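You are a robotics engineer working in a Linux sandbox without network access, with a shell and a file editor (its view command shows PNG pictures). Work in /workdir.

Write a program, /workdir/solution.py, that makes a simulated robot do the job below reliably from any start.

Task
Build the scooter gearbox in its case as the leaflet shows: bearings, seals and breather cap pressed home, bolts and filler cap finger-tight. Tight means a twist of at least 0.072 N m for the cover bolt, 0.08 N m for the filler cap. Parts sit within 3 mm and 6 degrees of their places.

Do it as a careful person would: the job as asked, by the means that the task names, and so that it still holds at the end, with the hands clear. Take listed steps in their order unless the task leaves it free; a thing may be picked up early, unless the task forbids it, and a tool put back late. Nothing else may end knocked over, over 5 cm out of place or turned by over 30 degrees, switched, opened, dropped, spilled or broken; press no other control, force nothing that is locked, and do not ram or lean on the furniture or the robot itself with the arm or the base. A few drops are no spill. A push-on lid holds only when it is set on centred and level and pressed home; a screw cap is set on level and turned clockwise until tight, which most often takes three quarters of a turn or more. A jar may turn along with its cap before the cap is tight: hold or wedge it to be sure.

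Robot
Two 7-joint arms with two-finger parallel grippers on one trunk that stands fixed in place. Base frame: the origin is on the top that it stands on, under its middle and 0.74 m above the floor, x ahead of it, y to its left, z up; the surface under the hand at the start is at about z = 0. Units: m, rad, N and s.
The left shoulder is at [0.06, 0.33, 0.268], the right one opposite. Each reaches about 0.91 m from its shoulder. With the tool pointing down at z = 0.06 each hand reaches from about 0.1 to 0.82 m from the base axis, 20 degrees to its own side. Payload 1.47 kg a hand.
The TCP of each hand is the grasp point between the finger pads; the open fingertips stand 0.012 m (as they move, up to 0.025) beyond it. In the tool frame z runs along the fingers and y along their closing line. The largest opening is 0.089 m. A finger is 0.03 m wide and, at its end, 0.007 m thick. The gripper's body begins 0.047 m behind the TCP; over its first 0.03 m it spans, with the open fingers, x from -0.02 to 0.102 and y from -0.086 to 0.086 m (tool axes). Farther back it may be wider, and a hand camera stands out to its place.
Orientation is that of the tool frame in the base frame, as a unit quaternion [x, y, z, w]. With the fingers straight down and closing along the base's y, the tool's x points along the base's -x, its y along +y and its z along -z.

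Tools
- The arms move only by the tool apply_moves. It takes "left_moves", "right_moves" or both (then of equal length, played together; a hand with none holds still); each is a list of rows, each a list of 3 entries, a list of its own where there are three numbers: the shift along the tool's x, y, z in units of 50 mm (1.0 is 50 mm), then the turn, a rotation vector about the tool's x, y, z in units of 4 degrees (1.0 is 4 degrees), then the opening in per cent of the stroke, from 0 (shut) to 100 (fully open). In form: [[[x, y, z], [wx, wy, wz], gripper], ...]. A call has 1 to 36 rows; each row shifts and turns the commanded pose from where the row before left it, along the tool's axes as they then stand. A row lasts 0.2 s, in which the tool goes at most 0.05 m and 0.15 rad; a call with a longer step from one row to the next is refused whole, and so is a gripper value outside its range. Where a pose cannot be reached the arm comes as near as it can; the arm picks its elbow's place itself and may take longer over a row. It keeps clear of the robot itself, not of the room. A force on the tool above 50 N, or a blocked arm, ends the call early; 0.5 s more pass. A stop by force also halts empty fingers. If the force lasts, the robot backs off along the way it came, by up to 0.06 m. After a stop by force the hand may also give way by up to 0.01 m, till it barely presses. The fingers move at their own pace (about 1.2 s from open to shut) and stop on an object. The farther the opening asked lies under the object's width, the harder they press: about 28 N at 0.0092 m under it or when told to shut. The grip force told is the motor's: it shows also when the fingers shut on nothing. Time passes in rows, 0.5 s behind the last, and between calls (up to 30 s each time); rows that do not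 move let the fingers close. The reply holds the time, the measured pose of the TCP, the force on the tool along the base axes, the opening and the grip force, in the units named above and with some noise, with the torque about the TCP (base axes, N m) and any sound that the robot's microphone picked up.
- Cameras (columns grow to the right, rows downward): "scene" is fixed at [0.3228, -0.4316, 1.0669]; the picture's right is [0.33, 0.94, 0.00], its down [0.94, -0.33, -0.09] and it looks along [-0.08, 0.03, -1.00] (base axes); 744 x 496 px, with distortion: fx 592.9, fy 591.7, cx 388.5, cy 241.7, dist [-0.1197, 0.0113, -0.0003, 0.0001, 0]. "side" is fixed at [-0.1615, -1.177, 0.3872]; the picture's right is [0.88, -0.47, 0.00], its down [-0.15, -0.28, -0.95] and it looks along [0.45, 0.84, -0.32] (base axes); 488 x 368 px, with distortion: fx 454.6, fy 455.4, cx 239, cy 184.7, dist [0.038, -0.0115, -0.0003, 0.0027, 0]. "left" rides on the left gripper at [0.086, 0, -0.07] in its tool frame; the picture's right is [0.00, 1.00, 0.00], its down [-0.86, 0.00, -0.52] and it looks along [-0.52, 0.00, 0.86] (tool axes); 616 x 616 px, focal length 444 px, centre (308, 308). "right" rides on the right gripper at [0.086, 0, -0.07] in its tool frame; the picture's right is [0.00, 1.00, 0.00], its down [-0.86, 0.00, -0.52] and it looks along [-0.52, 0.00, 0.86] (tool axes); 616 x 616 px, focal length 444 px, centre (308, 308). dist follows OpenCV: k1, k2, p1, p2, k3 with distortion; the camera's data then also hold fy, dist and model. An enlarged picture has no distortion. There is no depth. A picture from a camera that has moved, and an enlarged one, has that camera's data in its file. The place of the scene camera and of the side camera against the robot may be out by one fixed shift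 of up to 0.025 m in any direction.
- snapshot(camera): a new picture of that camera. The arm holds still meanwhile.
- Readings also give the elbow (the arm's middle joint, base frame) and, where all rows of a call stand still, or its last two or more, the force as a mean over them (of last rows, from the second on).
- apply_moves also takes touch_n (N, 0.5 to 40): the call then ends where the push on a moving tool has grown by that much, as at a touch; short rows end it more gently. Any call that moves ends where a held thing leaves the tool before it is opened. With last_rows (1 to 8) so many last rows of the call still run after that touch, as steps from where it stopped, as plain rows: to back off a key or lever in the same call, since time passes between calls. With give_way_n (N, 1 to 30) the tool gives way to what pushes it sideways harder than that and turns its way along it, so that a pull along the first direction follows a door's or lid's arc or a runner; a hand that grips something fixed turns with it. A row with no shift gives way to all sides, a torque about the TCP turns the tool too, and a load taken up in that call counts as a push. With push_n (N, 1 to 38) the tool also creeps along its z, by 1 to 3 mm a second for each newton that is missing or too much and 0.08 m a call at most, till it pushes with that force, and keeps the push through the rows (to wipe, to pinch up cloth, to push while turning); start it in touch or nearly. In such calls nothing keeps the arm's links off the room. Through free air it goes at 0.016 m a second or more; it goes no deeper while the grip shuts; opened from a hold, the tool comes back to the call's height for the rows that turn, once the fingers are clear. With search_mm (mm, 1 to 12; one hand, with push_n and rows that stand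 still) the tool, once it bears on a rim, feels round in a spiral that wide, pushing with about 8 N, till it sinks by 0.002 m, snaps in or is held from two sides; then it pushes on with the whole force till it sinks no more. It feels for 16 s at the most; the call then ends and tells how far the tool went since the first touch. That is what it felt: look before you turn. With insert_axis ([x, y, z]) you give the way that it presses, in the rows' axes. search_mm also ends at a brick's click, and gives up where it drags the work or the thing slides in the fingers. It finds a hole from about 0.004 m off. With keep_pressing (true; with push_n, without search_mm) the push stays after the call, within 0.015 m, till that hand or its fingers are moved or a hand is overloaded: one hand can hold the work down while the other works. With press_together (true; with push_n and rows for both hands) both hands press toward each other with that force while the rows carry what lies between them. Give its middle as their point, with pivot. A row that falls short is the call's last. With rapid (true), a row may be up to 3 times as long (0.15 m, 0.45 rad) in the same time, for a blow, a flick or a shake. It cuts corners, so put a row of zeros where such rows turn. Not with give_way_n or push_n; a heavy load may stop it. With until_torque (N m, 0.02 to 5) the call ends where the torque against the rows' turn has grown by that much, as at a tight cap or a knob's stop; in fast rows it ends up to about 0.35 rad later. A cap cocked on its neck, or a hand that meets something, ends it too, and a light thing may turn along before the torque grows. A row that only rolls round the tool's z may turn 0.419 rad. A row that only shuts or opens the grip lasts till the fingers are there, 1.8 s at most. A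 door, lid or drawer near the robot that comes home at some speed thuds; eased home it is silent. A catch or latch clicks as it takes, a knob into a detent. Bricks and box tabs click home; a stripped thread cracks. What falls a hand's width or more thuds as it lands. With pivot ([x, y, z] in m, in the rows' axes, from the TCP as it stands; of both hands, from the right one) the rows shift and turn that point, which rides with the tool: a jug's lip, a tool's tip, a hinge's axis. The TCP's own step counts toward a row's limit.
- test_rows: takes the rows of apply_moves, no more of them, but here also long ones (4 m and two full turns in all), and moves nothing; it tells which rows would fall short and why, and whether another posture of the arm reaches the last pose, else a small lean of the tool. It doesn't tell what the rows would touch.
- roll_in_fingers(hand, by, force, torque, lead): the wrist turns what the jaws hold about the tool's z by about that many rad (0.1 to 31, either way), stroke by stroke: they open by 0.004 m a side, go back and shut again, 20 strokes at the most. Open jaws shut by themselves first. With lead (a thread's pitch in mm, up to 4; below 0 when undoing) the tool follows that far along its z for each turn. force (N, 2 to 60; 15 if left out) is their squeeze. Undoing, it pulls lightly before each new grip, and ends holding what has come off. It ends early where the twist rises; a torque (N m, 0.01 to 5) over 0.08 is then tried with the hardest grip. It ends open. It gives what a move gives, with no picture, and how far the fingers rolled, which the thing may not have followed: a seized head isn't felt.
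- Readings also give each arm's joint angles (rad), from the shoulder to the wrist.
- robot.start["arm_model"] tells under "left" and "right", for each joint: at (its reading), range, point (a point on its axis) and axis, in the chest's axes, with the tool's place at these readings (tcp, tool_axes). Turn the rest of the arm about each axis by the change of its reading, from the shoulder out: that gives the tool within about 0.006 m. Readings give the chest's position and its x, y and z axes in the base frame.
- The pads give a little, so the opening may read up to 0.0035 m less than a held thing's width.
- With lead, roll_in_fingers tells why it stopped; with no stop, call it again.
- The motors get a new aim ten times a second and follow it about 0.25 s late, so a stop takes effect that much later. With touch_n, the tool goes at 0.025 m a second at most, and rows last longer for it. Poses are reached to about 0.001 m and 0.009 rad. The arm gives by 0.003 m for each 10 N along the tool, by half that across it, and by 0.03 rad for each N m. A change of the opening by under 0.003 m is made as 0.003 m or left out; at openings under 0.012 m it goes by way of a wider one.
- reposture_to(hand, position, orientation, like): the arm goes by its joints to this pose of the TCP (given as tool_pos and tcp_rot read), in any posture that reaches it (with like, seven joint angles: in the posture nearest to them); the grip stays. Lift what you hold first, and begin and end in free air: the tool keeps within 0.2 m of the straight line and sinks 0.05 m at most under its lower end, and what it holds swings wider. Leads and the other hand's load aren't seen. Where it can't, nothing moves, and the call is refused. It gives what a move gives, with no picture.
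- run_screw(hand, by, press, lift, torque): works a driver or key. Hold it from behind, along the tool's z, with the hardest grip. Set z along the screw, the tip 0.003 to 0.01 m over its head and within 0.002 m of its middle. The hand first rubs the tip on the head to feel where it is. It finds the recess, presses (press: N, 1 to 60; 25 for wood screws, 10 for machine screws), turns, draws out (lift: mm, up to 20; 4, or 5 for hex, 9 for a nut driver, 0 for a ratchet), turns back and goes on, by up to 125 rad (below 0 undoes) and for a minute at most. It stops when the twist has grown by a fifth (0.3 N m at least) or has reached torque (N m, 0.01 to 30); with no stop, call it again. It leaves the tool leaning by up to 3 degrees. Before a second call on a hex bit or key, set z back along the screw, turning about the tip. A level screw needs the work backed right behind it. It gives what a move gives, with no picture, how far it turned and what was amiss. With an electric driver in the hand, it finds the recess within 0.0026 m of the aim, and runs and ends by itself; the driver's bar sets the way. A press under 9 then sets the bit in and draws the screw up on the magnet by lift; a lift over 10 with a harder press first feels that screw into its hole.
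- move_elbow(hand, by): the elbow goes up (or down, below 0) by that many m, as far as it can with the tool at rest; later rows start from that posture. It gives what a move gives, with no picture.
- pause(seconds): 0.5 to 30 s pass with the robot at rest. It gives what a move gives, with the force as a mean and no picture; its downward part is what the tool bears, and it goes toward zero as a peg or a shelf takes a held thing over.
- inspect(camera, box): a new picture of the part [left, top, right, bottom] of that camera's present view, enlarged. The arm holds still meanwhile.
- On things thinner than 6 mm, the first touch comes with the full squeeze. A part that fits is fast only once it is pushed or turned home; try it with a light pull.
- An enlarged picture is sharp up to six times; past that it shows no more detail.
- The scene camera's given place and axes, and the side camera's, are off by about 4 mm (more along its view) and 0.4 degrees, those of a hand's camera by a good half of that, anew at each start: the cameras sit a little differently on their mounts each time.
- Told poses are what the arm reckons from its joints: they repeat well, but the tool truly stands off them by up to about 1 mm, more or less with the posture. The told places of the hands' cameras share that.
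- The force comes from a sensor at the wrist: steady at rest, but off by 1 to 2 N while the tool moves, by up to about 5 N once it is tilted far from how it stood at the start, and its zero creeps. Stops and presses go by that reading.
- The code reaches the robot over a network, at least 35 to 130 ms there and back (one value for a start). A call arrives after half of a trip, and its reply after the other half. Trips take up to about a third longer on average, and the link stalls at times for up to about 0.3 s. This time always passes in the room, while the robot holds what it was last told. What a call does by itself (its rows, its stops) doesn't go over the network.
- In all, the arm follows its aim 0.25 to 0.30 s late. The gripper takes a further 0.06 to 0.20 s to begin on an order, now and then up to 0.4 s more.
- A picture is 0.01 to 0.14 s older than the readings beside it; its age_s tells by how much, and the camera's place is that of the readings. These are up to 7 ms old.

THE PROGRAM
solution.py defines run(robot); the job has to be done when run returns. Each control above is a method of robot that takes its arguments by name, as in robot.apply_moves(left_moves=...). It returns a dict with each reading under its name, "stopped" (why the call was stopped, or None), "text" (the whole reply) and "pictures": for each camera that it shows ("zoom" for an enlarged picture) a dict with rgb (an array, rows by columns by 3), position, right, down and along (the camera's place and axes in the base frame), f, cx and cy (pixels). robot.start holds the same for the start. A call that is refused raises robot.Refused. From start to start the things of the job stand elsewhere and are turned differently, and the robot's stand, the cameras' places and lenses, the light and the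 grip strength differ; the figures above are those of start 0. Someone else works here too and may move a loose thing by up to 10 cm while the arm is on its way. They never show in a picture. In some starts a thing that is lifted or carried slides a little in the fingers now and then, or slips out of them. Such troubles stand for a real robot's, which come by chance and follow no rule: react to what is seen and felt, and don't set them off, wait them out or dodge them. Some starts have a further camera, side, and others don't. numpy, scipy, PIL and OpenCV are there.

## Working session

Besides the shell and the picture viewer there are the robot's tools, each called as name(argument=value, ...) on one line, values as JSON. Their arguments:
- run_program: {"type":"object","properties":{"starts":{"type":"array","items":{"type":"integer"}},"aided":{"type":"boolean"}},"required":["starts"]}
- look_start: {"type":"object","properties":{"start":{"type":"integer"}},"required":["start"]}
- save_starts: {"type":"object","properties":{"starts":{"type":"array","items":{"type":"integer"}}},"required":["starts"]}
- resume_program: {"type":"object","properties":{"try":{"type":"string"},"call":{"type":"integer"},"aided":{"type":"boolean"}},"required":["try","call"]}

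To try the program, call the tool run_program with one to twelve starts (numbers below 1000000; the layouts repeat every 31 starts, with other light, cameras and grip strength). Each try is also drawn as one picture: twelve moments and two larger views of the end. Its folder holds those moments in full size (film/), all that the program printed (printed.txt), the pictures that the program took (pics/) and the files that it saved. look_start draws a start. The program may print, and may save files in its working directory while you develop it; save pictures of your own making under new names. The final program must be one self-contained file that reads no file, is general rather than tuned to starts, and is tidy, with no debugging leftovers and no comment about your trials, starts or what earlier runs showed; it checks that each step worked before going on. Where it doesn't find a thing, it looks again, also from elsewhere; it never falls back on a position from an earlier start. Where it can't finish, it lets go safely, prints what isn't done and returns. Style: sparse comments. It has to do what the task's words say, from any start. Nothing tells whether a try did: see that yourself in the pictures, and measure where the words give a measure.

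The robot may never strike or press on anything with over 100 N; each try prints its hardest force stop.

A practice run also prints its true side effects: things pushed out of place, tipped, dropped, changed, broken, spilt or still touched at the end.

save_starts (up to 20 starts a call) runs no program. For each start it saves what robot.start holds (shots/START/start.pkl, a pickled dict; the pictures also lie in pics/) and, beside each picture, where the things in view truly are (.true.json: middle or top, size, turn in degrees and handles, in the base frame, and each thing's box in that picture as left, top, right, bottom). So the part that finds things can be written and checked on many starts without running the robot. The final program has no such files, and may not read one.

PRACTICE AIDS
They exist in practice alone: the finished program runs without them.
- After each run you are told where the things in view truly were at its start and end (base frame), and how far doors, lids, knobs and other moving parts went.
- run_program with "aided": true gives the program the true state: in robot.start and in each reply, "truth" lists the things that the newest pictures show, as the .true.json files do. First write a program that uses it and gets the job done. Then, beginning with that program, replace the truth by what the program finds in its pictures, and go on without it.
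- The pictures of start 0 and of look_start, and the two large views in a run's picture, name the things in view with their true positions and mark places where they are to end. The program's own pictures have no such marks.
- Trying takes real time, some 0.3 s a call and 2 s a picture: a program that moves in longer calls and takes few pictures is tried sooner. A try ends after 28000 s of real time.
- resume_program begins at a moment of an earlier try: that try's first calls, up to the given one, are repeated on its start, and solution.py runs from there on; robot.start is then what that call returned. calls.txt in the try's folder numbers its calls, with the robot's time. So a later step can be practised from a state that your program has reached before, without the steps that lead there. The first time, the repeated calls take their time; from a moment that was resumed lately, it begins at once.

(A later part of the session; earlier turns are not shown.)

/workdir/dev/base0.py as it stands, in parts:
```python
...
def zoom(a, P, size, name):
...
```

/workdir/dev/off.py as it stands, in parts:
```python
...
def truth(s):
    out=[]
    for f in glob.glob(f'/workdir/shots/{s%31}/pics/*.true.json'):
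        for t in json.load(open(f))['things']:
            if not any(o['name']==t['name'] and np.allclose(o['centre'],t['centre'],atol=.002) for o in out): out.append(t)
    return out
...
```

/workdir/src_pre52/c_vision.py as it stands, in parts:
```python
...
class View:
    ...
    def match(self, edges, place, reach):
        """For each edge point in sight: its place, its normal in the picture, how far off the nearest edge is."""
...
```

run_program(starts=[743,731,720,725], aided=true)

```text
start 743: the program ran to its end; ended at 1287 s after 1007 calls; force stops 0; side effects: none; picture: runs/052_start743/film.png
truly, at the start (base frame, m): input shaft middle [0.399, -0.324, 0.047], turned -84.0 degrees; countershaft middle [0.408, -0.408, 0.032], turned -84.0 degrees; output shaft middle [0.417, -0.493, 0.052], turned -84.0 degrees; final gear middle [0.247, -0.643, 0.011], turned -86.0 degrees; thrust washer middle [0.379, -0.557, 0.015], turned -105.0 degrees; hollow dowel middle [0.098, -0.649, 0.009], turned -73.0 degrees; hollow dowel middle [0.384, -0.729, 0.009], turned -124.0 degrees; case gasket middle [0.35, -0.109, 0.013], turned -100.0 degrees; gearbox cover middle [0.126, -0.164, 0.009], turned -90.0 degrees; small ball bearing middle [0.11, -0.508, 0.005], turned -70.0 degrees; medium ball bearing middle [0.078, -0.594, 0.006], turned -109.0 degrees; large ball bearing middle [0.139, -0.758, 0.006], turned -92.0 degrees; cover bolt middle [0.428, -0.639, 0.018], turned -91.0 degrees; cover bolt middle [0.428, -0.675, 0.018], turned -91.0 degrees; cover bolt middle [0.427, -0.711, 0.018], turned -91.0 degrees; cover bolt middle [0.426, -0.747, 0.018], turned -91.0 degrees
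truly, at the end (base frame, m): input shaft middle [0.24, -0.373, 0.059], turned -95.0 degrees; countershaft middle [0.24, -0.423, 0.045], turned 0.0 degrees; output shaft middle [0.24, -0.477, 0.066], turned -94.0 degrees; final gear middle [0.24, -0.477, 0.054], turned -70.0 degrees; thrust washer middle [0.24, -0.423, 0.059], turned -81.0 degrees; hollow dowel middle [0.298, -0.413, 0.065], turned -9.0 degrees; hollow dowel middle [0.179, -0.475, 0.065], turned -109.0 degrees; case gasket middle [0.239, -0.432, 0.065], turned -90.0 degrees; gearbox cover middle [0.239, -0.432, 0.075], turned -90.0 degrees; small ball bearing middle [0.24, -0.373, 0.021], turned -12.0 degrees; medium ball bearing middle [0.24, -0.423, 0.022], turned -39.0 degrees; large ball bearing middle [0.24, -0.477, 0.022], turned -53.0 degrees; cover bolt middle [0.205, -0.343, 0.072], turned -65.0 degrees; cover bolt middle [0.285, -0.518, 0.072], turned -40.0 degrees; cover bolt middle [0.195, -0.518, 0.072], turned -55.0 degrees; cover bolt middle [0.275, -0.343, 0.072], turned 55.0 degrees
5 6 11

start 731: the program ran to its end; ended at 1724 s after 1175 calls; force stops 0; side effects: none; picture: runs/052_start731/film.png
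truly, at the start (base frame, m): input shaft middle [0.414, -0.335, 0.047], turned -84.0 degrees; countershaft middle [0.423, -0.419, 0.032], turned -84.0 degrees; output shaft middle [0.432, -0.504, 0.052], turned -84.0 degrees; final gear middle [0.261, -0.612, 0.011], turned -82.0 degrees; thrust washer middle [0.385, -0.567, 0.015], turned -101.0 degrees; hollow dowel middle [0.181, -0.723, 0.009], turned -65.0 degrees; hollow dowel middle [0.289, -0.737, 0.009], turned -115.0 degrees; case gasket middle [0.377, -0.153, 0.013], turned -93.0 degrees; gearbox cover middle [0.138, -0.153, 0.009], turned -86.0 degrees; small ball bearing middle [0.092, -0.564, 0.005], turned -121.0 degrees; medium ball bearing middle [0.069, -0.662, 0.006], turned -88.0 degrees; large ball bearing middle [0.13, -0.768, 0.006], turned -87.0 degrees; cover bolt middle [0.436, -0.631, 0.018], turned -103.0 degrees; cover bolt middle [0.427, -0.666, 0.018], turned -103.0 degrees; cover bolt middle [0.419, -0.701, 0.018], turned -103.0 degrees; cover bolt middle [0.411, -0.736, 0.018], turned -103.0 degrees
truly, at the end (base frame, m): input shaft middle [0.24, -0.373, 0.059], turned -98.0 degrees; countershaft middle [0.24, -0.423, 0.045], turned 10.0 degrees; output shaft middle [0.24, -0.477, 0.066], turned -82.0 degrees; final gear middle [0.24, -0.477, 0.054], turned -73.0 degrees; thrust washer middle [0.24, -0.423, 0.059], turned -88.0 degrees; hollow dowel middle [0.298, -0.413, 0.065], turned -103.0 degrees; hollow dowel middle [0.179, -0.475, 0.065], turned -139.0 degrees; case gasket middle [0.239, -0.432, 0.065], turned -90.0 degrees; gearbox cover middle [0.239, -0.432, 0.075], turned -90.0 degrees; small ball bearing middle [0.24, -0.373, 0.021], turned -52.0 degrees;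 medium ball bearing middle [0.24, -0.423, 0.022], turned 76.0 degrees; large ball bearing middle [0.24, -0.477, 0.022], turned -47.0 degrees; cover bolt middle [0.205, -0.343, 0.072], turned -5.0 degrees; cover bolt middle [0.286, -0.518, 0.072], turned -40.0 degrees; cover bolt middle [0.195, -0.518, 0.072], turned -55.0 degrees; cover bolt middle [0.275, -0.343, 0.072], turned -4.0 degrees
1 5 6 8 9 11 17

start 720: the program ran to its end; ended at 2463 s after 1724 calls; force stops 0; side effects: none; picture: runs/052_start720/film.png
truly, at the start (base frame, m): input shaft middle [0.386, -0.353, 0.047], turned -77.0 degrees; countershaft middle [0.405, -0.435, 0.032], turned -77.0 degrees; output shaft middle [0.425, -0.518, 0.052], turned -77.0 degrees; final gear middle [0.237, -0.642, 0.011], turned -72.0 degrees; thrust washer middle [0.355, -0.595, 0.015], turned -99.0 degrees; hollow dowel middle [0.238, -0.725, 0.009], turned -80.0 degrees; hollow dowel middle [0.321, -0.728, 0.009], turned -107.0 degrees; case gasket middle [0.339, -0.105, 0.013], turned -89.0 degrees; gearbox cover middle [0.122, -0.148, 0.009], turned -91.0 degrees; small ball bearing middle [0.129, -0.544, 0.005], turned -106.0 degrees; medium ball bearing middle [0.067, -0.597, 0.006], turned -89.0 degrees; large ball bearing middle [0.06, -0.656, 0.006], turned -96.0 degrees; cover bolt middle [0.412, -0.606, 0.018], turned -87.0 degrees; cover bolt middle [0.414, -0.642, 0.018], turned -87.0 degrees; cover bolt middle [0.416, -0.678, 0.018], turned -87.0 degrees; cover bolt middle [0.418, -0.714, 0.018], turned -87.0 degrees
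truly, at the end (base frame, m): input shaft middle [0.24, -0.373, 0.059], turned -85.0 degrees; countershaft middle [0.24, -0.423, 0.045], turned -91.0 degrees; output shaft middle [0.24, -0.477, 0.066], turned 5.0 degrees; final gear middle [0.24, -0.477, 0.054], turned -51.0 degrees; thrust washer middle [0.241, -0.423, 0.059], turned -87.0 degrees; hollow dowel middle [0.298, -0.413, 0.065], turned -62.0 degrees; hollow dowel middle [0.179, -0.475, 0.065], turned -102.0 degrees; case gasket middle [0.239, -0.432, 0.065], turned -90.0 degrees; gearbox cover middle [0.239, -0.431, 0.075], turned -90.0 degrees; small ball bearing middle [0.24, -0.373, 0.021], turned -41.0 degrees; medium ball bearing middle [0.24, -0.423, 0.022], turned -2.0 degrees; large ball bearing middle [0.24, -0.477, 0.022], turned -39.0 degrees; cover bolt middle [0.205, -0.343, 0.072], turned -65.0 degrees; cover bolt middle [0.286, -0.518, 0.072], turned -40.0 degrees; cover bolt middle [0.195, -0.518, 0.072], turned -55.0 degrees; cover bolt middle [0.275, -0.343, 0.072], turned 176.0 degrees
0 1 2 3 8 11 12 15 16

start 725: the program ran to its end; ended at 1329 s after 1029 calls; force stops 0; side effects: none; picture: runs/052_start725/film.png
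truly, at the start (base frame, m): input shaft middle [0.427, -0.325, 0.047], turned -70.0 degrees; countershaft middle [0.455, -0.405, 0.032], turned -70.0 degrees; output shaft middle [0.483, -0.486, 0.052], turned -70.0 degrees; final gear middle [0.312, -0.645, 0.011], turned -82.0 degrees; thrust washer middle [0.405, -0.594, 0.015], turned -88.0 degrees; hollow dowel middle [0.293, -0.728, 0.009], turned -90.0 degrees; hollow dowel middle [0.231, -0.741, 0.009], turned -90.0 degrees; case gasket middle [0.424, -0.123, 0.013], turned -99.0 degrees; gearbox cover middle [0.144, -0.16, 0.009], turned -79.0 degrees; small ball bearing middle [0.227, -0.61, 0.005], turned -64.0 degrees; medium ball bearing middle [0.078, -0.566, 0.006], turned -56.0 degrees; large ball bearing middle [0.122, -0.693, 0.006], turned -123.0 degrees; cover bolt middle [0.457, -0.61, 0.018], turned -90.0 degrees; cover bolt middle [0.456, -0.646, 0.018], turned -90.0 degrees; cover bolt middle [0.456, -0.682, 0.018], turned -90.0 degrees; cover bolt middle [0.456, -0.718, 0.018], turned -90.0 degrees
truly, at the end (base frame, m): input shaft middle [0.29, -0.373, 0.059], turned -78.0 degrees; countershaft middle [0.29, -0.423, 0.045], turned -100.0 degrees; output shaft middle [0.29, -0.477, 0.066], turned -90.0 degrees; final gear middle [0.29, -0.477, 0.054], turned -70.0 degrees; thrust washer middle [0.29, -0.423, 0.059], turned -91.0 degrees; hollow dowel middle [0.348, -0.413, 0.065], turned -25.0 degrees; hollow dowel middle [0.229, -0.475, 0.065], turned -62.0 degrees; case gasket middle [0.289, -0.432, 0.065], turned -90.0 degrees; gearbox cover middle [0.289, -0.431, 0.075], turned -90.0 degrees; small ball bearing middle [0.29, -0.373, 0.021], turned 66.0 degrees; medium ball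 bearing middle [0.29, -0.423, 0.022], turned 8.0 degrees; large ball bearing middle [0.29, -0.477, 0.022], turned -72.0 degrees; cover bolt middle [0.255, -0.343, 0.072], turned -71.0 degrees; cover bolt middle [0.336, -0.518, 0.072], turned -40.0 degrees; cover bolt middle [0.245, -0.518, 0.072], turned -55.0 degrees; cover bolt middle [0.325, -0.343, 0.072], turned -7.0 degrees
0 1 2 3 5 11 17 18
```

```bash
cd /workdir; python dev/sum.py 052 330; grep -h DROPPED runs/052*/log.txt | wc -l
```

```text
720 0 small bearing 9 52+72 slip (131,-546,5|0)  
720 1 medium bearing 24 124+61 slip (247,-415,29|0)  
720 2 large bearing 9 185+69 slip (60,-655,6|0)  
720 3 output shaft 6 254+60 slip (426,-518,54|0)  
720 8 dowel 21 458+385 slip (239,-421,63|7) slip (387,-507,6|90) beside (386,-507,6|90) beside (387,-507,6|90) beside (387,-508,6|90) right (260,-660,6|90) right (110,-620,9|0)  
720 11 cover 17 924+103 slip (271,-216,10|4)  
720 12 bolt 24 1027+340 slip (204,-349,78|5) right (412,-607,18|1) askew (412,-607,18|1)  
720 15 bolt 5 1449+82 slip (418,-710,17|0)  
720 16 output seal 9 1531+75 slip (363,-771,4|0)  
725 0 small bearing 21 51+75 slip (290,-397,28|0) NOSNAP 
725 1 medium bearing 13 126+80 slip (178,-535,6|0)  
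725 2 large bearing 25 206+35 slip (290,-477,23|0)  
725 3 output shaft 22 241+23 slip (290,-477,66|1)  
725 5 countershaft 16 302+73 slip (294,-422,48|11)  
725 8 dowel None 453+90 miss (292,-728,9|0)  
725 11 cover 20 618+83 slip (399,-367,9|4)  
725 17 input seal 6 888+80 slip (408,-681,4|0)  
725 18 breather cap 22 968+32 slip (324,-437,84|0)  
731 1 medium bearing 11 97+116 gone (92,-738,6|0) slip (142,-705,6|0)  
731 5 countershaft 8 316+70 slip (420,-419,32|1)  
731 6 final gear 18 386+23 slip (240,-477,54|0)  
731 8 dowel 14 450+113 slip (344,-620,6|90) right (110,-620,9|0)  
731 9 dowel 8 563+116 slip (291,-720,6|90) right (110,-620,9|0)  
731 11 cover 15 709+83 slip (250,-206,3|0)  
731 17 input seal 11 1003+81 slip (365,-602,4|0)  
743 5 countershaft 6 241+72 slip (408,-407,32|0)  
743 6 final gear 13 313+87 slip (255,-588,15|6)  
743 11 cover 8 565+83 slip (127,-161,3|0)  
27
```

```bash
cd /workdir && cat dev/seat.sh dev/tru.py; W=200 dev/seat.sh 052_start725 0 | grep -v "inspec\|snapsh" | head -90; python dev/tru.py 052_start725 "small ball" 50 130
```

```text
#!/bin/bash
# seat.sh run seat [pattern]: notes of one seat, each with the last call number
f=$(ls -d /workdir/runs/$1*|head -1)/log.txt
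awk -v s=$2 '/^[0-9]+ /{n=$1} /##### /{on=($2==s)} on{ if ($0 ~ /^ /) print n $0; else print }' $f | grep -E "${3:-^[0-9]+   |STOP|reach|heard|roll_i}" | sed -E 's/ w=\[ *-?0\. +-?0\. +-?0\. *\]//; s/apply_ //; s/ +/ /g; s/stopped in row/row/; s/ \(right hand\)//; s/\[ /[/g' | cut -c1-${W:-200}
import sys,json,glob
d=glob.glob(f'/workdir/runs/{sys.argv[1]}*')[0]; a,b=int(sys.argv[3]),int(sys.argv[4]); last=None
for l in open(d+'/truth.jsonl'):
    r=json.loads(l)
    if a<=r['n']<=b:
        t=[([round(1000*x) for x in t[1]],t[2],t[3],[round(1000*x) for x in t[4]]) for t in r['t'] if sys.argv[2] in t[0]]
        if t and t!=last: print(r['n'],t); last=t
51 ##### 0 small bearing 21
51 found [225.41 -609.13 5. ] 0.00
51 usual 15 0.00
55 look small bearing [1. -0.71 -0.23] -0.23 0.11 0.87
58 grip 31.80 [0.09 0.03 0.22] [0.2 0.1 0.3]
59 ref [-0.1 -0.02 19.23] [-0.84 0.04 19.23] [-0.09 0.01 18.41] [-0. 0.22] 0.94 0.97
60 carry [31. 35. 73. 78. 78. 78. 78. 78. 78. 78. 78. 78.] -6.58
62 DROPPED [289.75 -372.19 108.9 ]
63 TROUBLE the part slipped out of the fingers
66 locate [-0.04 -0.19 0.21] -0.05 0.62
67 revisit [-0.16 3.85 6.68] [0.28 -6.6 ] 0.31 0.14
72 sighting [290.56 -397.81 9. ] 0.69/4 0.68/1 0.68/4
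73 sighting [337.7 -386.67 9. ] 0.56/85 0.43/92 0.28/90
74 sighting [246.84 -430.39 73. ] 0.48/96 0.46/88 0.35/71
75 sighting [335.99 -438.1 73. ] 0.51/81 0.50/99 0.26/90
76 sighting [239.13 -402.96 9. ] 0.39/79 0.36/96 0.35/84
77 sighting [246.84 -372.96 9. ] 0.39/89 0.38/92 0.28/88
80 second [290.04 -396.96 28.82] 0.84 2.27
84 sighting [290.04 -396.96 9. ] 0.86/3 0.64/16 0.63/17
85 sighting [259.31 -382.29 73. ] 0.45/94 0.43/87 0.36/56
88 second [289.97 -397.12 27.54] 0.85 0.13
88 found [289.97 -397.12 27.54] 0.13
88 usual 9.18 0.13
91 look small bearing [-0.38 0.16 0.67] 23.21 0.54 0.99
94 grip 31.10 [0.37 0.17 0.17] [0. 0.2 0.2]
95 ref [-0.35 0.03 19.19] [0.15 -0.01 18.2 ] [0.16 -0.01 18.19] [-0.01 0. ] 0.99 0.99
96 carry [74. 74. 74. 74. 74. 74. 74. 74. 74. 74. 74. 74. 74.] -5.80
98 hold [0.15 -0.01 18.2 ] [-0.03 -0.01 0.03] -0.00 [-0.06 0.14] 0.94
99 locate [0.08 -0.08 0.08] 0.02 0.60
101 hold [0.15 -0.02 18.2 ] [0. 0. 0.] -0.00 [-0.05 0. ] 0.88
102 locate [-0.19 -0.08 0.02] -0.03 0.54
103 lined [0.15 0.06 0.61]
109 fed 4.71 [-2.3 0.1 7.1]
114 r11 d=[0.1 -0.5 16.2] w=[0. 0.1 0. ] g=0.0 touch_n=4 -> t=187 p=[290.6 -373.1 50.1] yaw=-90.1 tilt=[0. 0.] F=[0.1 0.1 0.3] T=[-0.04 0.02 0. ] o=0.0/22 STOP row 11: touch
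114 touch 0.11
116 press 0.11 [-4.1 -0.5 14.3] False
118 press 0.11 [-8.6 -0.9 28.2] False
121 press 0.11 [-7.7 -1.3 39. ] False
125 sight small bearing [0.19 -0.09 0.06] [0.08 -0.02] 0.94
50 [([227, -610, 5], -64.0, 0, [0, 10])]
59 [([227, -610, 6], -64.0, 0, [0, 11])]
95 [([290, -397, 29], -4.0, 180, [24, 34])]
98 [([290, -373, 85], 66.0, 180, [80, 90])]
101 [([290, -373, 34], 66.0, 180, [29, 39])]
```

```bash
cd /workdir && W=220 dev/seat.sh 052_start725 8 | head -24; python dev/tru.py 052_start725 "dowel" 450 480
```

```text
453 ##### 8 dowel None
453 found [229.64 -740.31 9. ] 0.00
453 usual 15 0.00
457 look dowel [0.95 -0.78 -0.03] -0.03 0.10 0.96
460 grip 0.00 [0.09 0. 0.38] [0.2 -0.2 0.1]
460 TROUBLE the fingers missed the dowel
492 missing [] [0.98 1. 1.06]
492 found [292.49 -728.39 9. ] 0.00
492 usual 15.00 0.00
496 look dowel [-0.18 0.19 0. ] 0.00 0.00 0.96
499 grip 11.90 [0.39 0.3 -0.05] [0.2 0. 0.3]
500 ref [-0.02 0.49 12.2 ] [0.04 0. 12.2 ] [0.03 0. 12.21] [0.03 0.02] 1.00 1.00
501 carry [31. 31. 31. 31. 31. 34. 78. 78. 78. 78. 78. 78. 78.] -2.00
503 hold [0.04 0. 12.2 ] [-0.01 -0.01 0. ] 0.00 [0.08 -0.06] 1.00
504 locate [-0.19 -0.16 -0.07] -0.02 0.68
506 hold [0.03 -0.01 12.2 ] [-0.01 0. 0.01] 0.00 [0.05 -0.08] 1.00
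507 locate [-0.48 -0.09 0.07] -0.13 0.65
508 lined [0.48 0.34 0.3 ]
510 lined [-0.52 -0.06 0.2 ]
512 lined [0.48 0.24 -0.2 ]
514 lined [0.22 0.03 -0.4 ]
523 fed 3.00 [-2.8 0.5 11.7]
528 r11 d=[-0.5 -0.1 15.5] w=[-0.1 -0.1 -0. ] g=0.0 touch_n=4 -> t=726 p=[348.7 -412.6 101. ] yaw=-164.8 tilt=[-0.1 0.1] F=[-0.1 0. 0.6] T=[0.01 0.01 -0.01] o=0.0/23 STOP row 10: touch
528 touch 3.20
452 [([293, -728, 9], -90.0, 0, [0, 18]), ([231, -741, 9], -90.0, 0, [0, 18])]
466 [([293, -728, 9], -90.0, 0, [0, 18]), ([264, -788, 9], -87.0, 0, [0, 18])]
```

```bash
cd /workdir && ls runs/052_start725/pics | head -70 | tail -50 | tr '\n' ' '; cat dev/x_probe.py | head -50
```

```text
019_zoom.json 019_zoom.png 020_zoom.json 020_zoom.png 024_zoom.json 024_zoom.png 025_zoom.json 025_zoom.png 029_zoom.json 029_zoom.png 030_zoom.json 030_zoom.png 034_zoom.json 034_zoom.png 035_zoom.json 035_zoom.png 041_right.json 041_right.png 044_right.json 044_right.png 046_right.json 046_right.png 049_right.json 049_right.png 051_right.json 051_right.png 053_right.json 053_right.png 056_right.json 056_right.png 058_right.json 058_right.png 065_zoom.json 065_zoom.png 070_zoom.json 070_zoom.png 078_right.json 078_right.png 079_zoom.json 079_zoom.png 084_zoom.json 084_zoom.png 085_zoom.json 085_zoom.png 087_zoom.json 087_zoom.png 088_zoom.json 088_zoom.png 089_zoom.json 089_zoom.png def run(robot):
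    f = begin(robot); hand = f.hand
    hand.aim = hand.pose; hand.asked = 0
    base = hand.pose
    def show(tag): dbg(tag, (hand.xyz - base[:3, 3]), hand.force, hand.reading('torque'), turn_of(hand.pose @ inverse(base)) / DEG)
    hand.stay(3); show('rest')
    for axis in (0, 1):
        for d in (0.8, 1.6, 0, -0.8, -1.6, 0):
            hand.line(pose(np.eye(3)[axis] * d) @ base, rest=2); show(f'{"xy"[axis]}{d}')
    for a in (3, 6, 0, -6, 0):
        hand.line(base @ pose(turn=(0, 0, a * DEG)), rest=2); show(f'tw{a}')
    for z in (1, 2, 3, 4, 3, 2, 1, 0, -0.5, -1, -1.5):
        hand.line(pose((0, 0, z)) @ base, rest=2); show(f'z{z}')
    tr(f, 'small')
```

```bash
cd /workdir && python - <<'E'
import cv2,numpy as np,glob
d='runs/052_start725/'
def nearest(n):
    t=cv2.imread(d+f'fit_{n:04d}.jpg').astype(float); best=(1e9,None)
    for f in sorted(glob.glob(d+'pics/*zoom.png'))[:80]:
        im=cv2.imread(f)
        if im.shape==t.shape: best=min(best,(np.abs(im-t).mean(),f))
    print(n,best); return cv2.imread(best[1])
ims=[cv2.resize(nearest(n),(700,700)) for n in (55,91,59,95)]
cv2.imwrite('/tmp/b.jpg',np.vstack([np.hstack(ims[:2]),np.hstack(ims[2:])]))
E
```

```text
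55 (np.float64(1.3302490934390285), 'runs/052_start725/pics/065_zoom.png')
91 (np.float64(1.3907014251981784), 'runs/052_start725/pics/109_zoom.png')
59 (np.float64(1.411944116489571), 'runs/052_start725/pics/070_zoom.png')
95 (np.float64(1.4095714215438242), 'runs/052_start725/pics/114_zoom.png')
```

View /tmp/b.jpg

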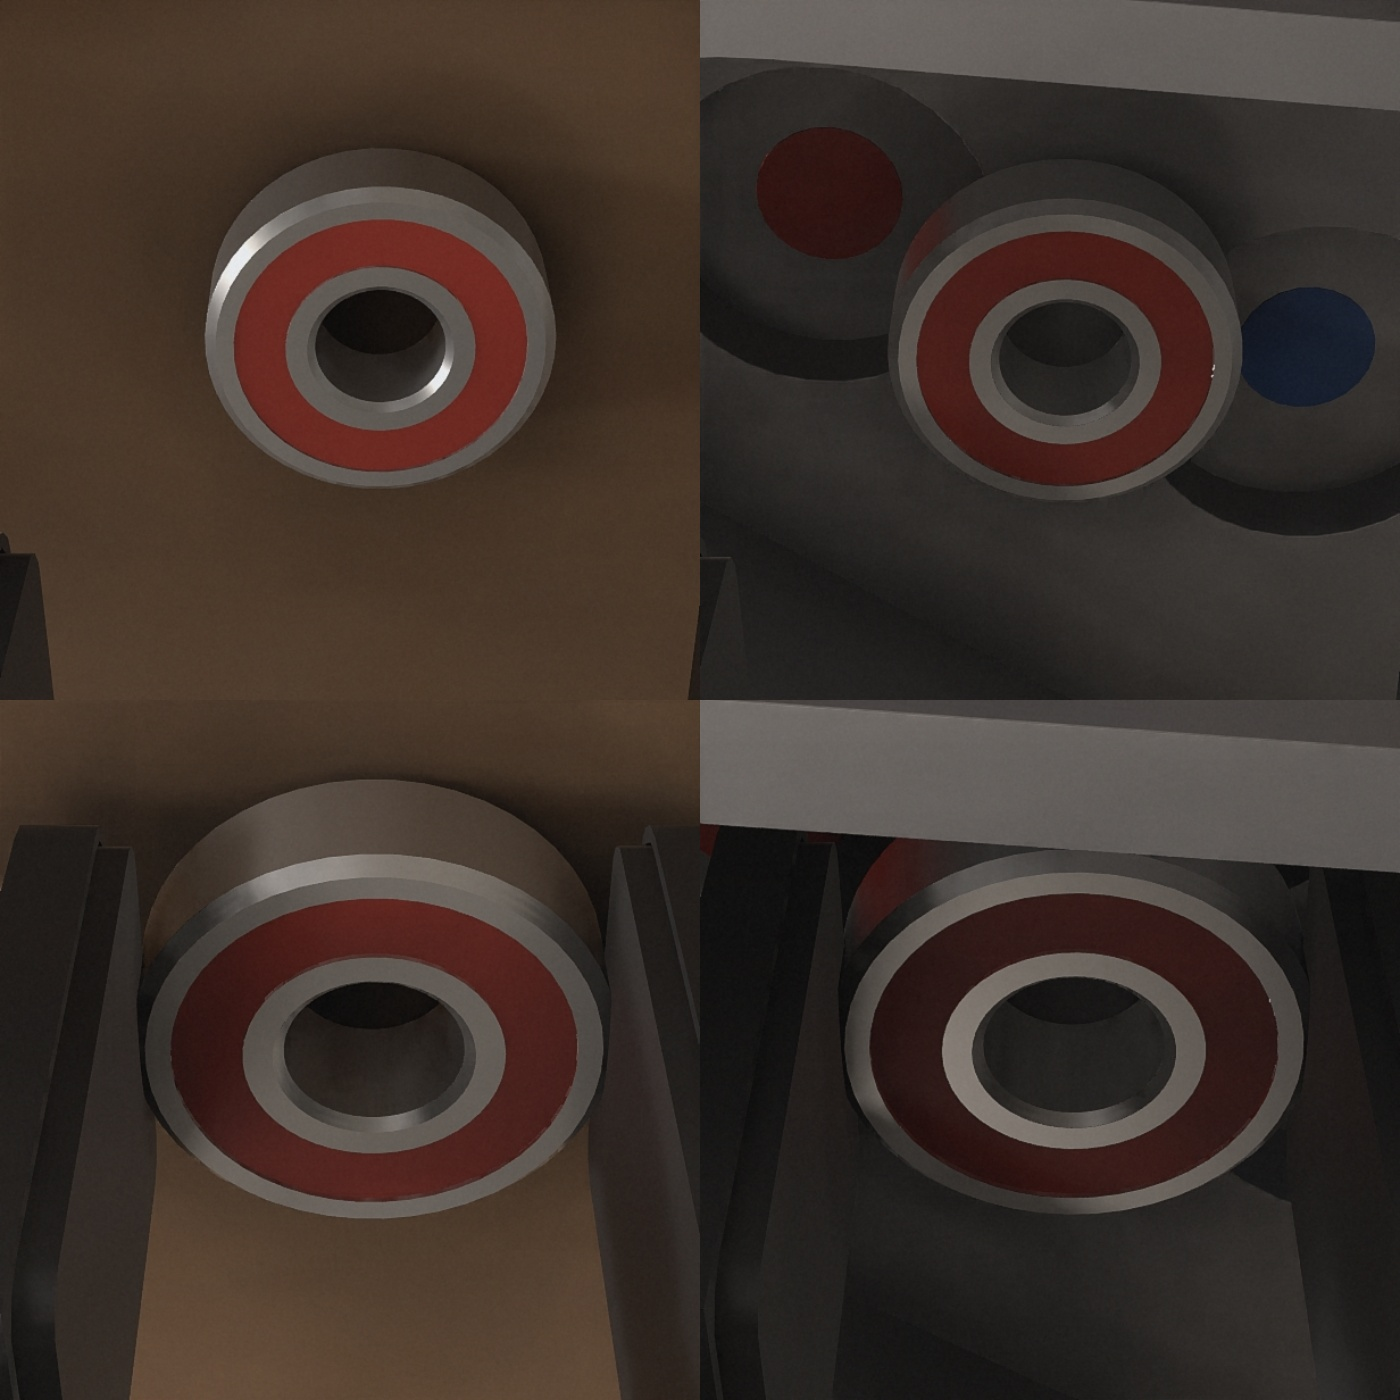

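```bash
cd /workdir && python - <<'E'
import glob,re,numpy as np,collections
D=collections.defaultdict(list)
for d in sorted(glob.glob('runs/047*')+glob.glob('runs/05*')):
    s=None
    for l in open(d+'/log.txt'):
        if '#####' in l: s=int(l.split()[1]); row=[]; D[s].append(row)
        if s is not None and l.strip().startswith('fed'): row[:]=['fed'+l.split()[1]+'/'+l.strip(' ]\n').split()[-1]]
        if s is not None and l.strip().startswith('touch'): row.append(l.split()[1])
        if s is not None and l.strip().startswith('press'): row.append(l.split()[1]+'*'*('True' in l))
for s in (0,1,2):
    print(s); print(' | '.join(' '.join(r) for r in D[s]))
E
cat dev/x_flip.py | head -40; grep -l "def run" dev/t*.py | xargs grep -l "pinch\|depth" | head
```

```text
0
fed3.91/0. 1.61 1.31 0.51* | fed4.12/0.8 1.57 1.47 0.67* | fed4.16/0.2 2.02 1.82 0.82* | fed4.30/-0.1 1.82 1.72 0.42* | fed4.27/2.3 2.03 1.73 0.63* | fed3.63/-0.2 1.61 1.41 0.21* | fed4.68/0.3 2.10 1.90 0.70* | fed3.88/0. 0.93 0.63 -0.27* | fed4.16/-0.2 1.58 1.38 1.28 0.28* | 1.94 1.74 0.64* | fed3.90/-0.1 1.63 1.33 0.43* | fed4.30/0. 2.04 1.84 1.74 0.74* | fed3.66/0.1 1.46 1.26 0.26* | fed4.93/6.6 7.63 1.63 0.63* | fed4.40/-0.3 1.50 1.30 1.30 0.40* | fed4.42/0.2 1.55 1.25 0.15* | fed4.12/0.1 1.63 1.33 0.73* | fed4.15/-0.1 1.73 1.43 0.43* | fed4.17/0.5 1.37 1.17 -0.03* | fed3.99/0.1 1.57 1.27 0.27* | fed4.60/-0.1 1.30 1.10 0.20* | fed4.71/7.1 0.11 0.11 0.11 0.11 | fed4.68/0.3 1.57 1.37 1.27 0.37* | fed3.95/4.7 1.75 1.55 1.35 0.25*
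1
fed3.98/0.5 1.82 1.62 1.52 0.52* | fed2.86/1.4 1.22 1.02 0.82 -0.08* | fed3.87/0.2 1.45 1.15 1.05 0.25* | fed4.20/0.4 1.82 1.52 0.42* | fed3.89/0. 1.58 1.38 0.48* | fed4.14/0.3 1.42 1.42 1.32 0.22* | fed3.76/3.9 1.75 1.55 0.35* | fed3.24/1.2 0.88 0.58 -0.52* | fed4.07/-0.3 1.41 1.21 0.11* | fed4.04/0. 1.52 1.32 1.22 -0.08* | fed4.06/1.6 1.63 1.43 0.53* | fed4.01/-0.4 1.60 1.40 0.30* | fed3.61/0.2 1.78 0.48* | fed4.06/0.5 1.70 1.50 0.30* |  | fed3.93/0.6 1.86 1.46 0.36* | fed3.82/0.4 1.66 1.46 0.26* | fed3.71/-0.4 1.50 1.30 1.10 -0.00* | fed3.32/2.7 1.34 1.24 1.04 0.14* | fed4.19/-0.1 1.73 1.53 0.43*
2
fed2.58/-0.3 1.37 1.17 0.17* | fed3.06/0.4 1.68 1.48 0.08* | fed2.60/-0.1 1.55 1.25 1.05 0.35* | fed3.06/0.3 1.89 1.69 1.59 0.49* | fed3.32/-0.6 1.57 1.37 0.37* | fed3.57/-0.4 1.33 1.13 1.03 -0.07* | fed3.08/-0.1 1.73 1.33 0.43* | fed2.20/0.9 1.31 1.11 1.01 -0.19* | fed2.73/2.2 1.56 1.36 1.26 0.26* | fed2.82/-0.3 1.92 1.72 0.72* | fed3.07/-0.1 1.87 1.67 1.47 0.57* | fed3.40/0.2 1.98 1.78 0.58* | fed2.59/0.1 1.71 1.41 0.61* | fed3.25/-0.4 1.72 1.52 0.62* | fed2.94/-0.4 1.38 1.18 0.08* | fed3.06/1.1 1.63 1.43 1.33 0.33* | fed3.65/0. 1.35 1.15 0.05* | 1.55 1.25 0.35* | fed3.13/0.1 1.31 1.21 0.01* | fed2.69/0.3 1.15 0.85 -0.15*
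def run(robot):
    f = begin(robot); hand = f.hand
    if not RESUME:
        left = Hand(hand.robot, 'left')
        left.rise_to(390); left.line(upright(320,170,400,-20*DEG))
        f.prepare(); mark(f, 's0')
    first = int(RESUME['name'][1:]) if RESUME else 0
    try:
        for n, seat in list(enumerate(SEATS))[first:LAST]:
            dbg('#####', n, seat.kind.name); kind = seat.kind
            f.missed, f.origin, hand.left_at = [], None, None
            try:
                f.pick(seat, f.bench.where(kind)); f.turn_over(kind)
            except Trouble as e: dbg('TROUBLE', e)
            f.back_off()
            tr(f, kind.name.split()[0])
            dbg('FLIPPED')
            f.bench.loose.append((kind, f.bench.hunt(kind, hand.left_at)))
            f.install(seat); mark(f, f's{n + 1}')
        print('done')
    except (GiveUp, Trouble) as e:
        print('gave up at', n, e); dbg('GAVE UP', e)
```

```bash
cd /workdir && python - <<'E'
import glob,re,json,os,numpy as np,collections
D=collections.defaultdict(list)
for d in sorted(glob.glob('runs/0[345]*')):
    if not os.path.exists(d+'/truth.jsonl') or not os.path.exists(d+'/log.txt'): continue
    T={}
    for l in open(d+'/truth.jsonl'):
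        r=json.loads(l); T[r['n']]=r['t']
    s=None;n=0
    for l in open(d+'/log.txt'):
        m=re.match(r'(\d+) ',l)
        if m: n=int(m[1])
        if '#####' in l: s=l.split()[1]; s=int(s) if s.isdigit() else None
        if s in (0,1,2) and l.strip().startswith('grip'): g=float(l.split()[1])
        if s in (0,1,2) and l.strip().startswith('ref'):
            v=[float(x) for x in re.findall(r'-?\d+\.?\d*(?:e-?\d+)?',l)]
            t=[t for t in T.get(n,[]) if ('small','medium','large')[s] in t[0]]
            if t: D[s,t[0][3]>90].append(f'{g}@{24.4-v[5]:.1f}')
for k in sorted(D): print(k,' '.join(D[k]))
E
grep -l "comes\|turn over" runs/04[0-6]*/log.txt
```

```text
(0, False) 32.0@5.3 31.2@5.2 31.9@5.3 31.9@4.9 31.2@5.4 31.8@5.9 31.5@5.2 31.6@5.2 31.6@5.5 31.6@5.0 31.5@5.4 31.7@4.9 31.7@4.7 31.2@5.0 31.2@5.3 31.3@5.2 31.2@5.0 31.6@4.7 31.7@5.3 32.0@5.0 31.6@5.4 31.9@4.8 31.3@5.3 31.7@5.0 31.4@5.2 31.7@5.0 32.1@5.0 32.0@5.1 31.2@5.1 32.0@5.6 31.6@5.1 31.6@5.1 31.9@4.6 31.6@5.3 31.6@5.1 31.6@5.2 31.6@5.3 31.9@4.8 32.1@4.7 31.6@5.0 31.3@5.0 31.6@4.9 31.2@5.3 31.2@4.6 31.9@4.9 32.1@4.7 31.5@5.3 31.5@5.2 31.8@5.2 32.0@4.9 31.6@5.1
(0, True) 31.6@5.2 31.3@5.0 31.1@6.2
(1, False) 34.4@5.9 34.3@6.4 34.4@6.1 34.8@5.8 34.8@6.3 34.7@6.0 34.8@6.1 34.3@6.0 34.8@5.9 34.8@6.2 34.7@6.1 34.8@6.3 34.3@5.9 34.8@6.3 34.8@5.7 34.7@5.9 34.8@6.3 34.7@5.9 34.0@5.6 34.4@6.3 34.8@6.3 34.7@6.1 34.7@5.7 34.8@6.4 34.4@6.0 34.3@5.6 34.5@5.9 34.8@6.1 34.8@6.1 34.1@6.5 34.3@5.8 34.8@5.9 34.8@6.6 34.7@6.3 34.8@5.9 34.8@6.5 34.5@6.1 34.8@6.1 34.4@5.5 34.8@6.3 34.1@6.0
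(2, False) 40.0@6.2 39.6@6.1 39.3@6.6 39.6@6.6 39.6@6.5 39.9@6.0 39.1@6.2 40.0@6.2 39.6@6.2 40.0@6.3 39.6@6.1 39.1@6.6 39.6@6.5 40.0@6.4 39.8@6.5 39.6@6.7 39.7@6.0 40.0@6.1 38.7@6.3 39.5@6.3 39.1@6.4 39.9@6.6 40.0@6.5 39.6@5.8 40.0@5.9 39.6@6.6 40.0@6.4 40.0@6.0 40.0@6.3 40.1@6.6 39.1@6.1 40.0@6.4 40.0@6.4 40.0@6.7 38.7@6.3 39.6@6.5 39.6@6.7 39.5@6.4 39.3@6.3 40.0@6.2 40.0@6.0
(2, True) 39.3@6.6 38.7@4.0
runs/041_start501/log.txt
```

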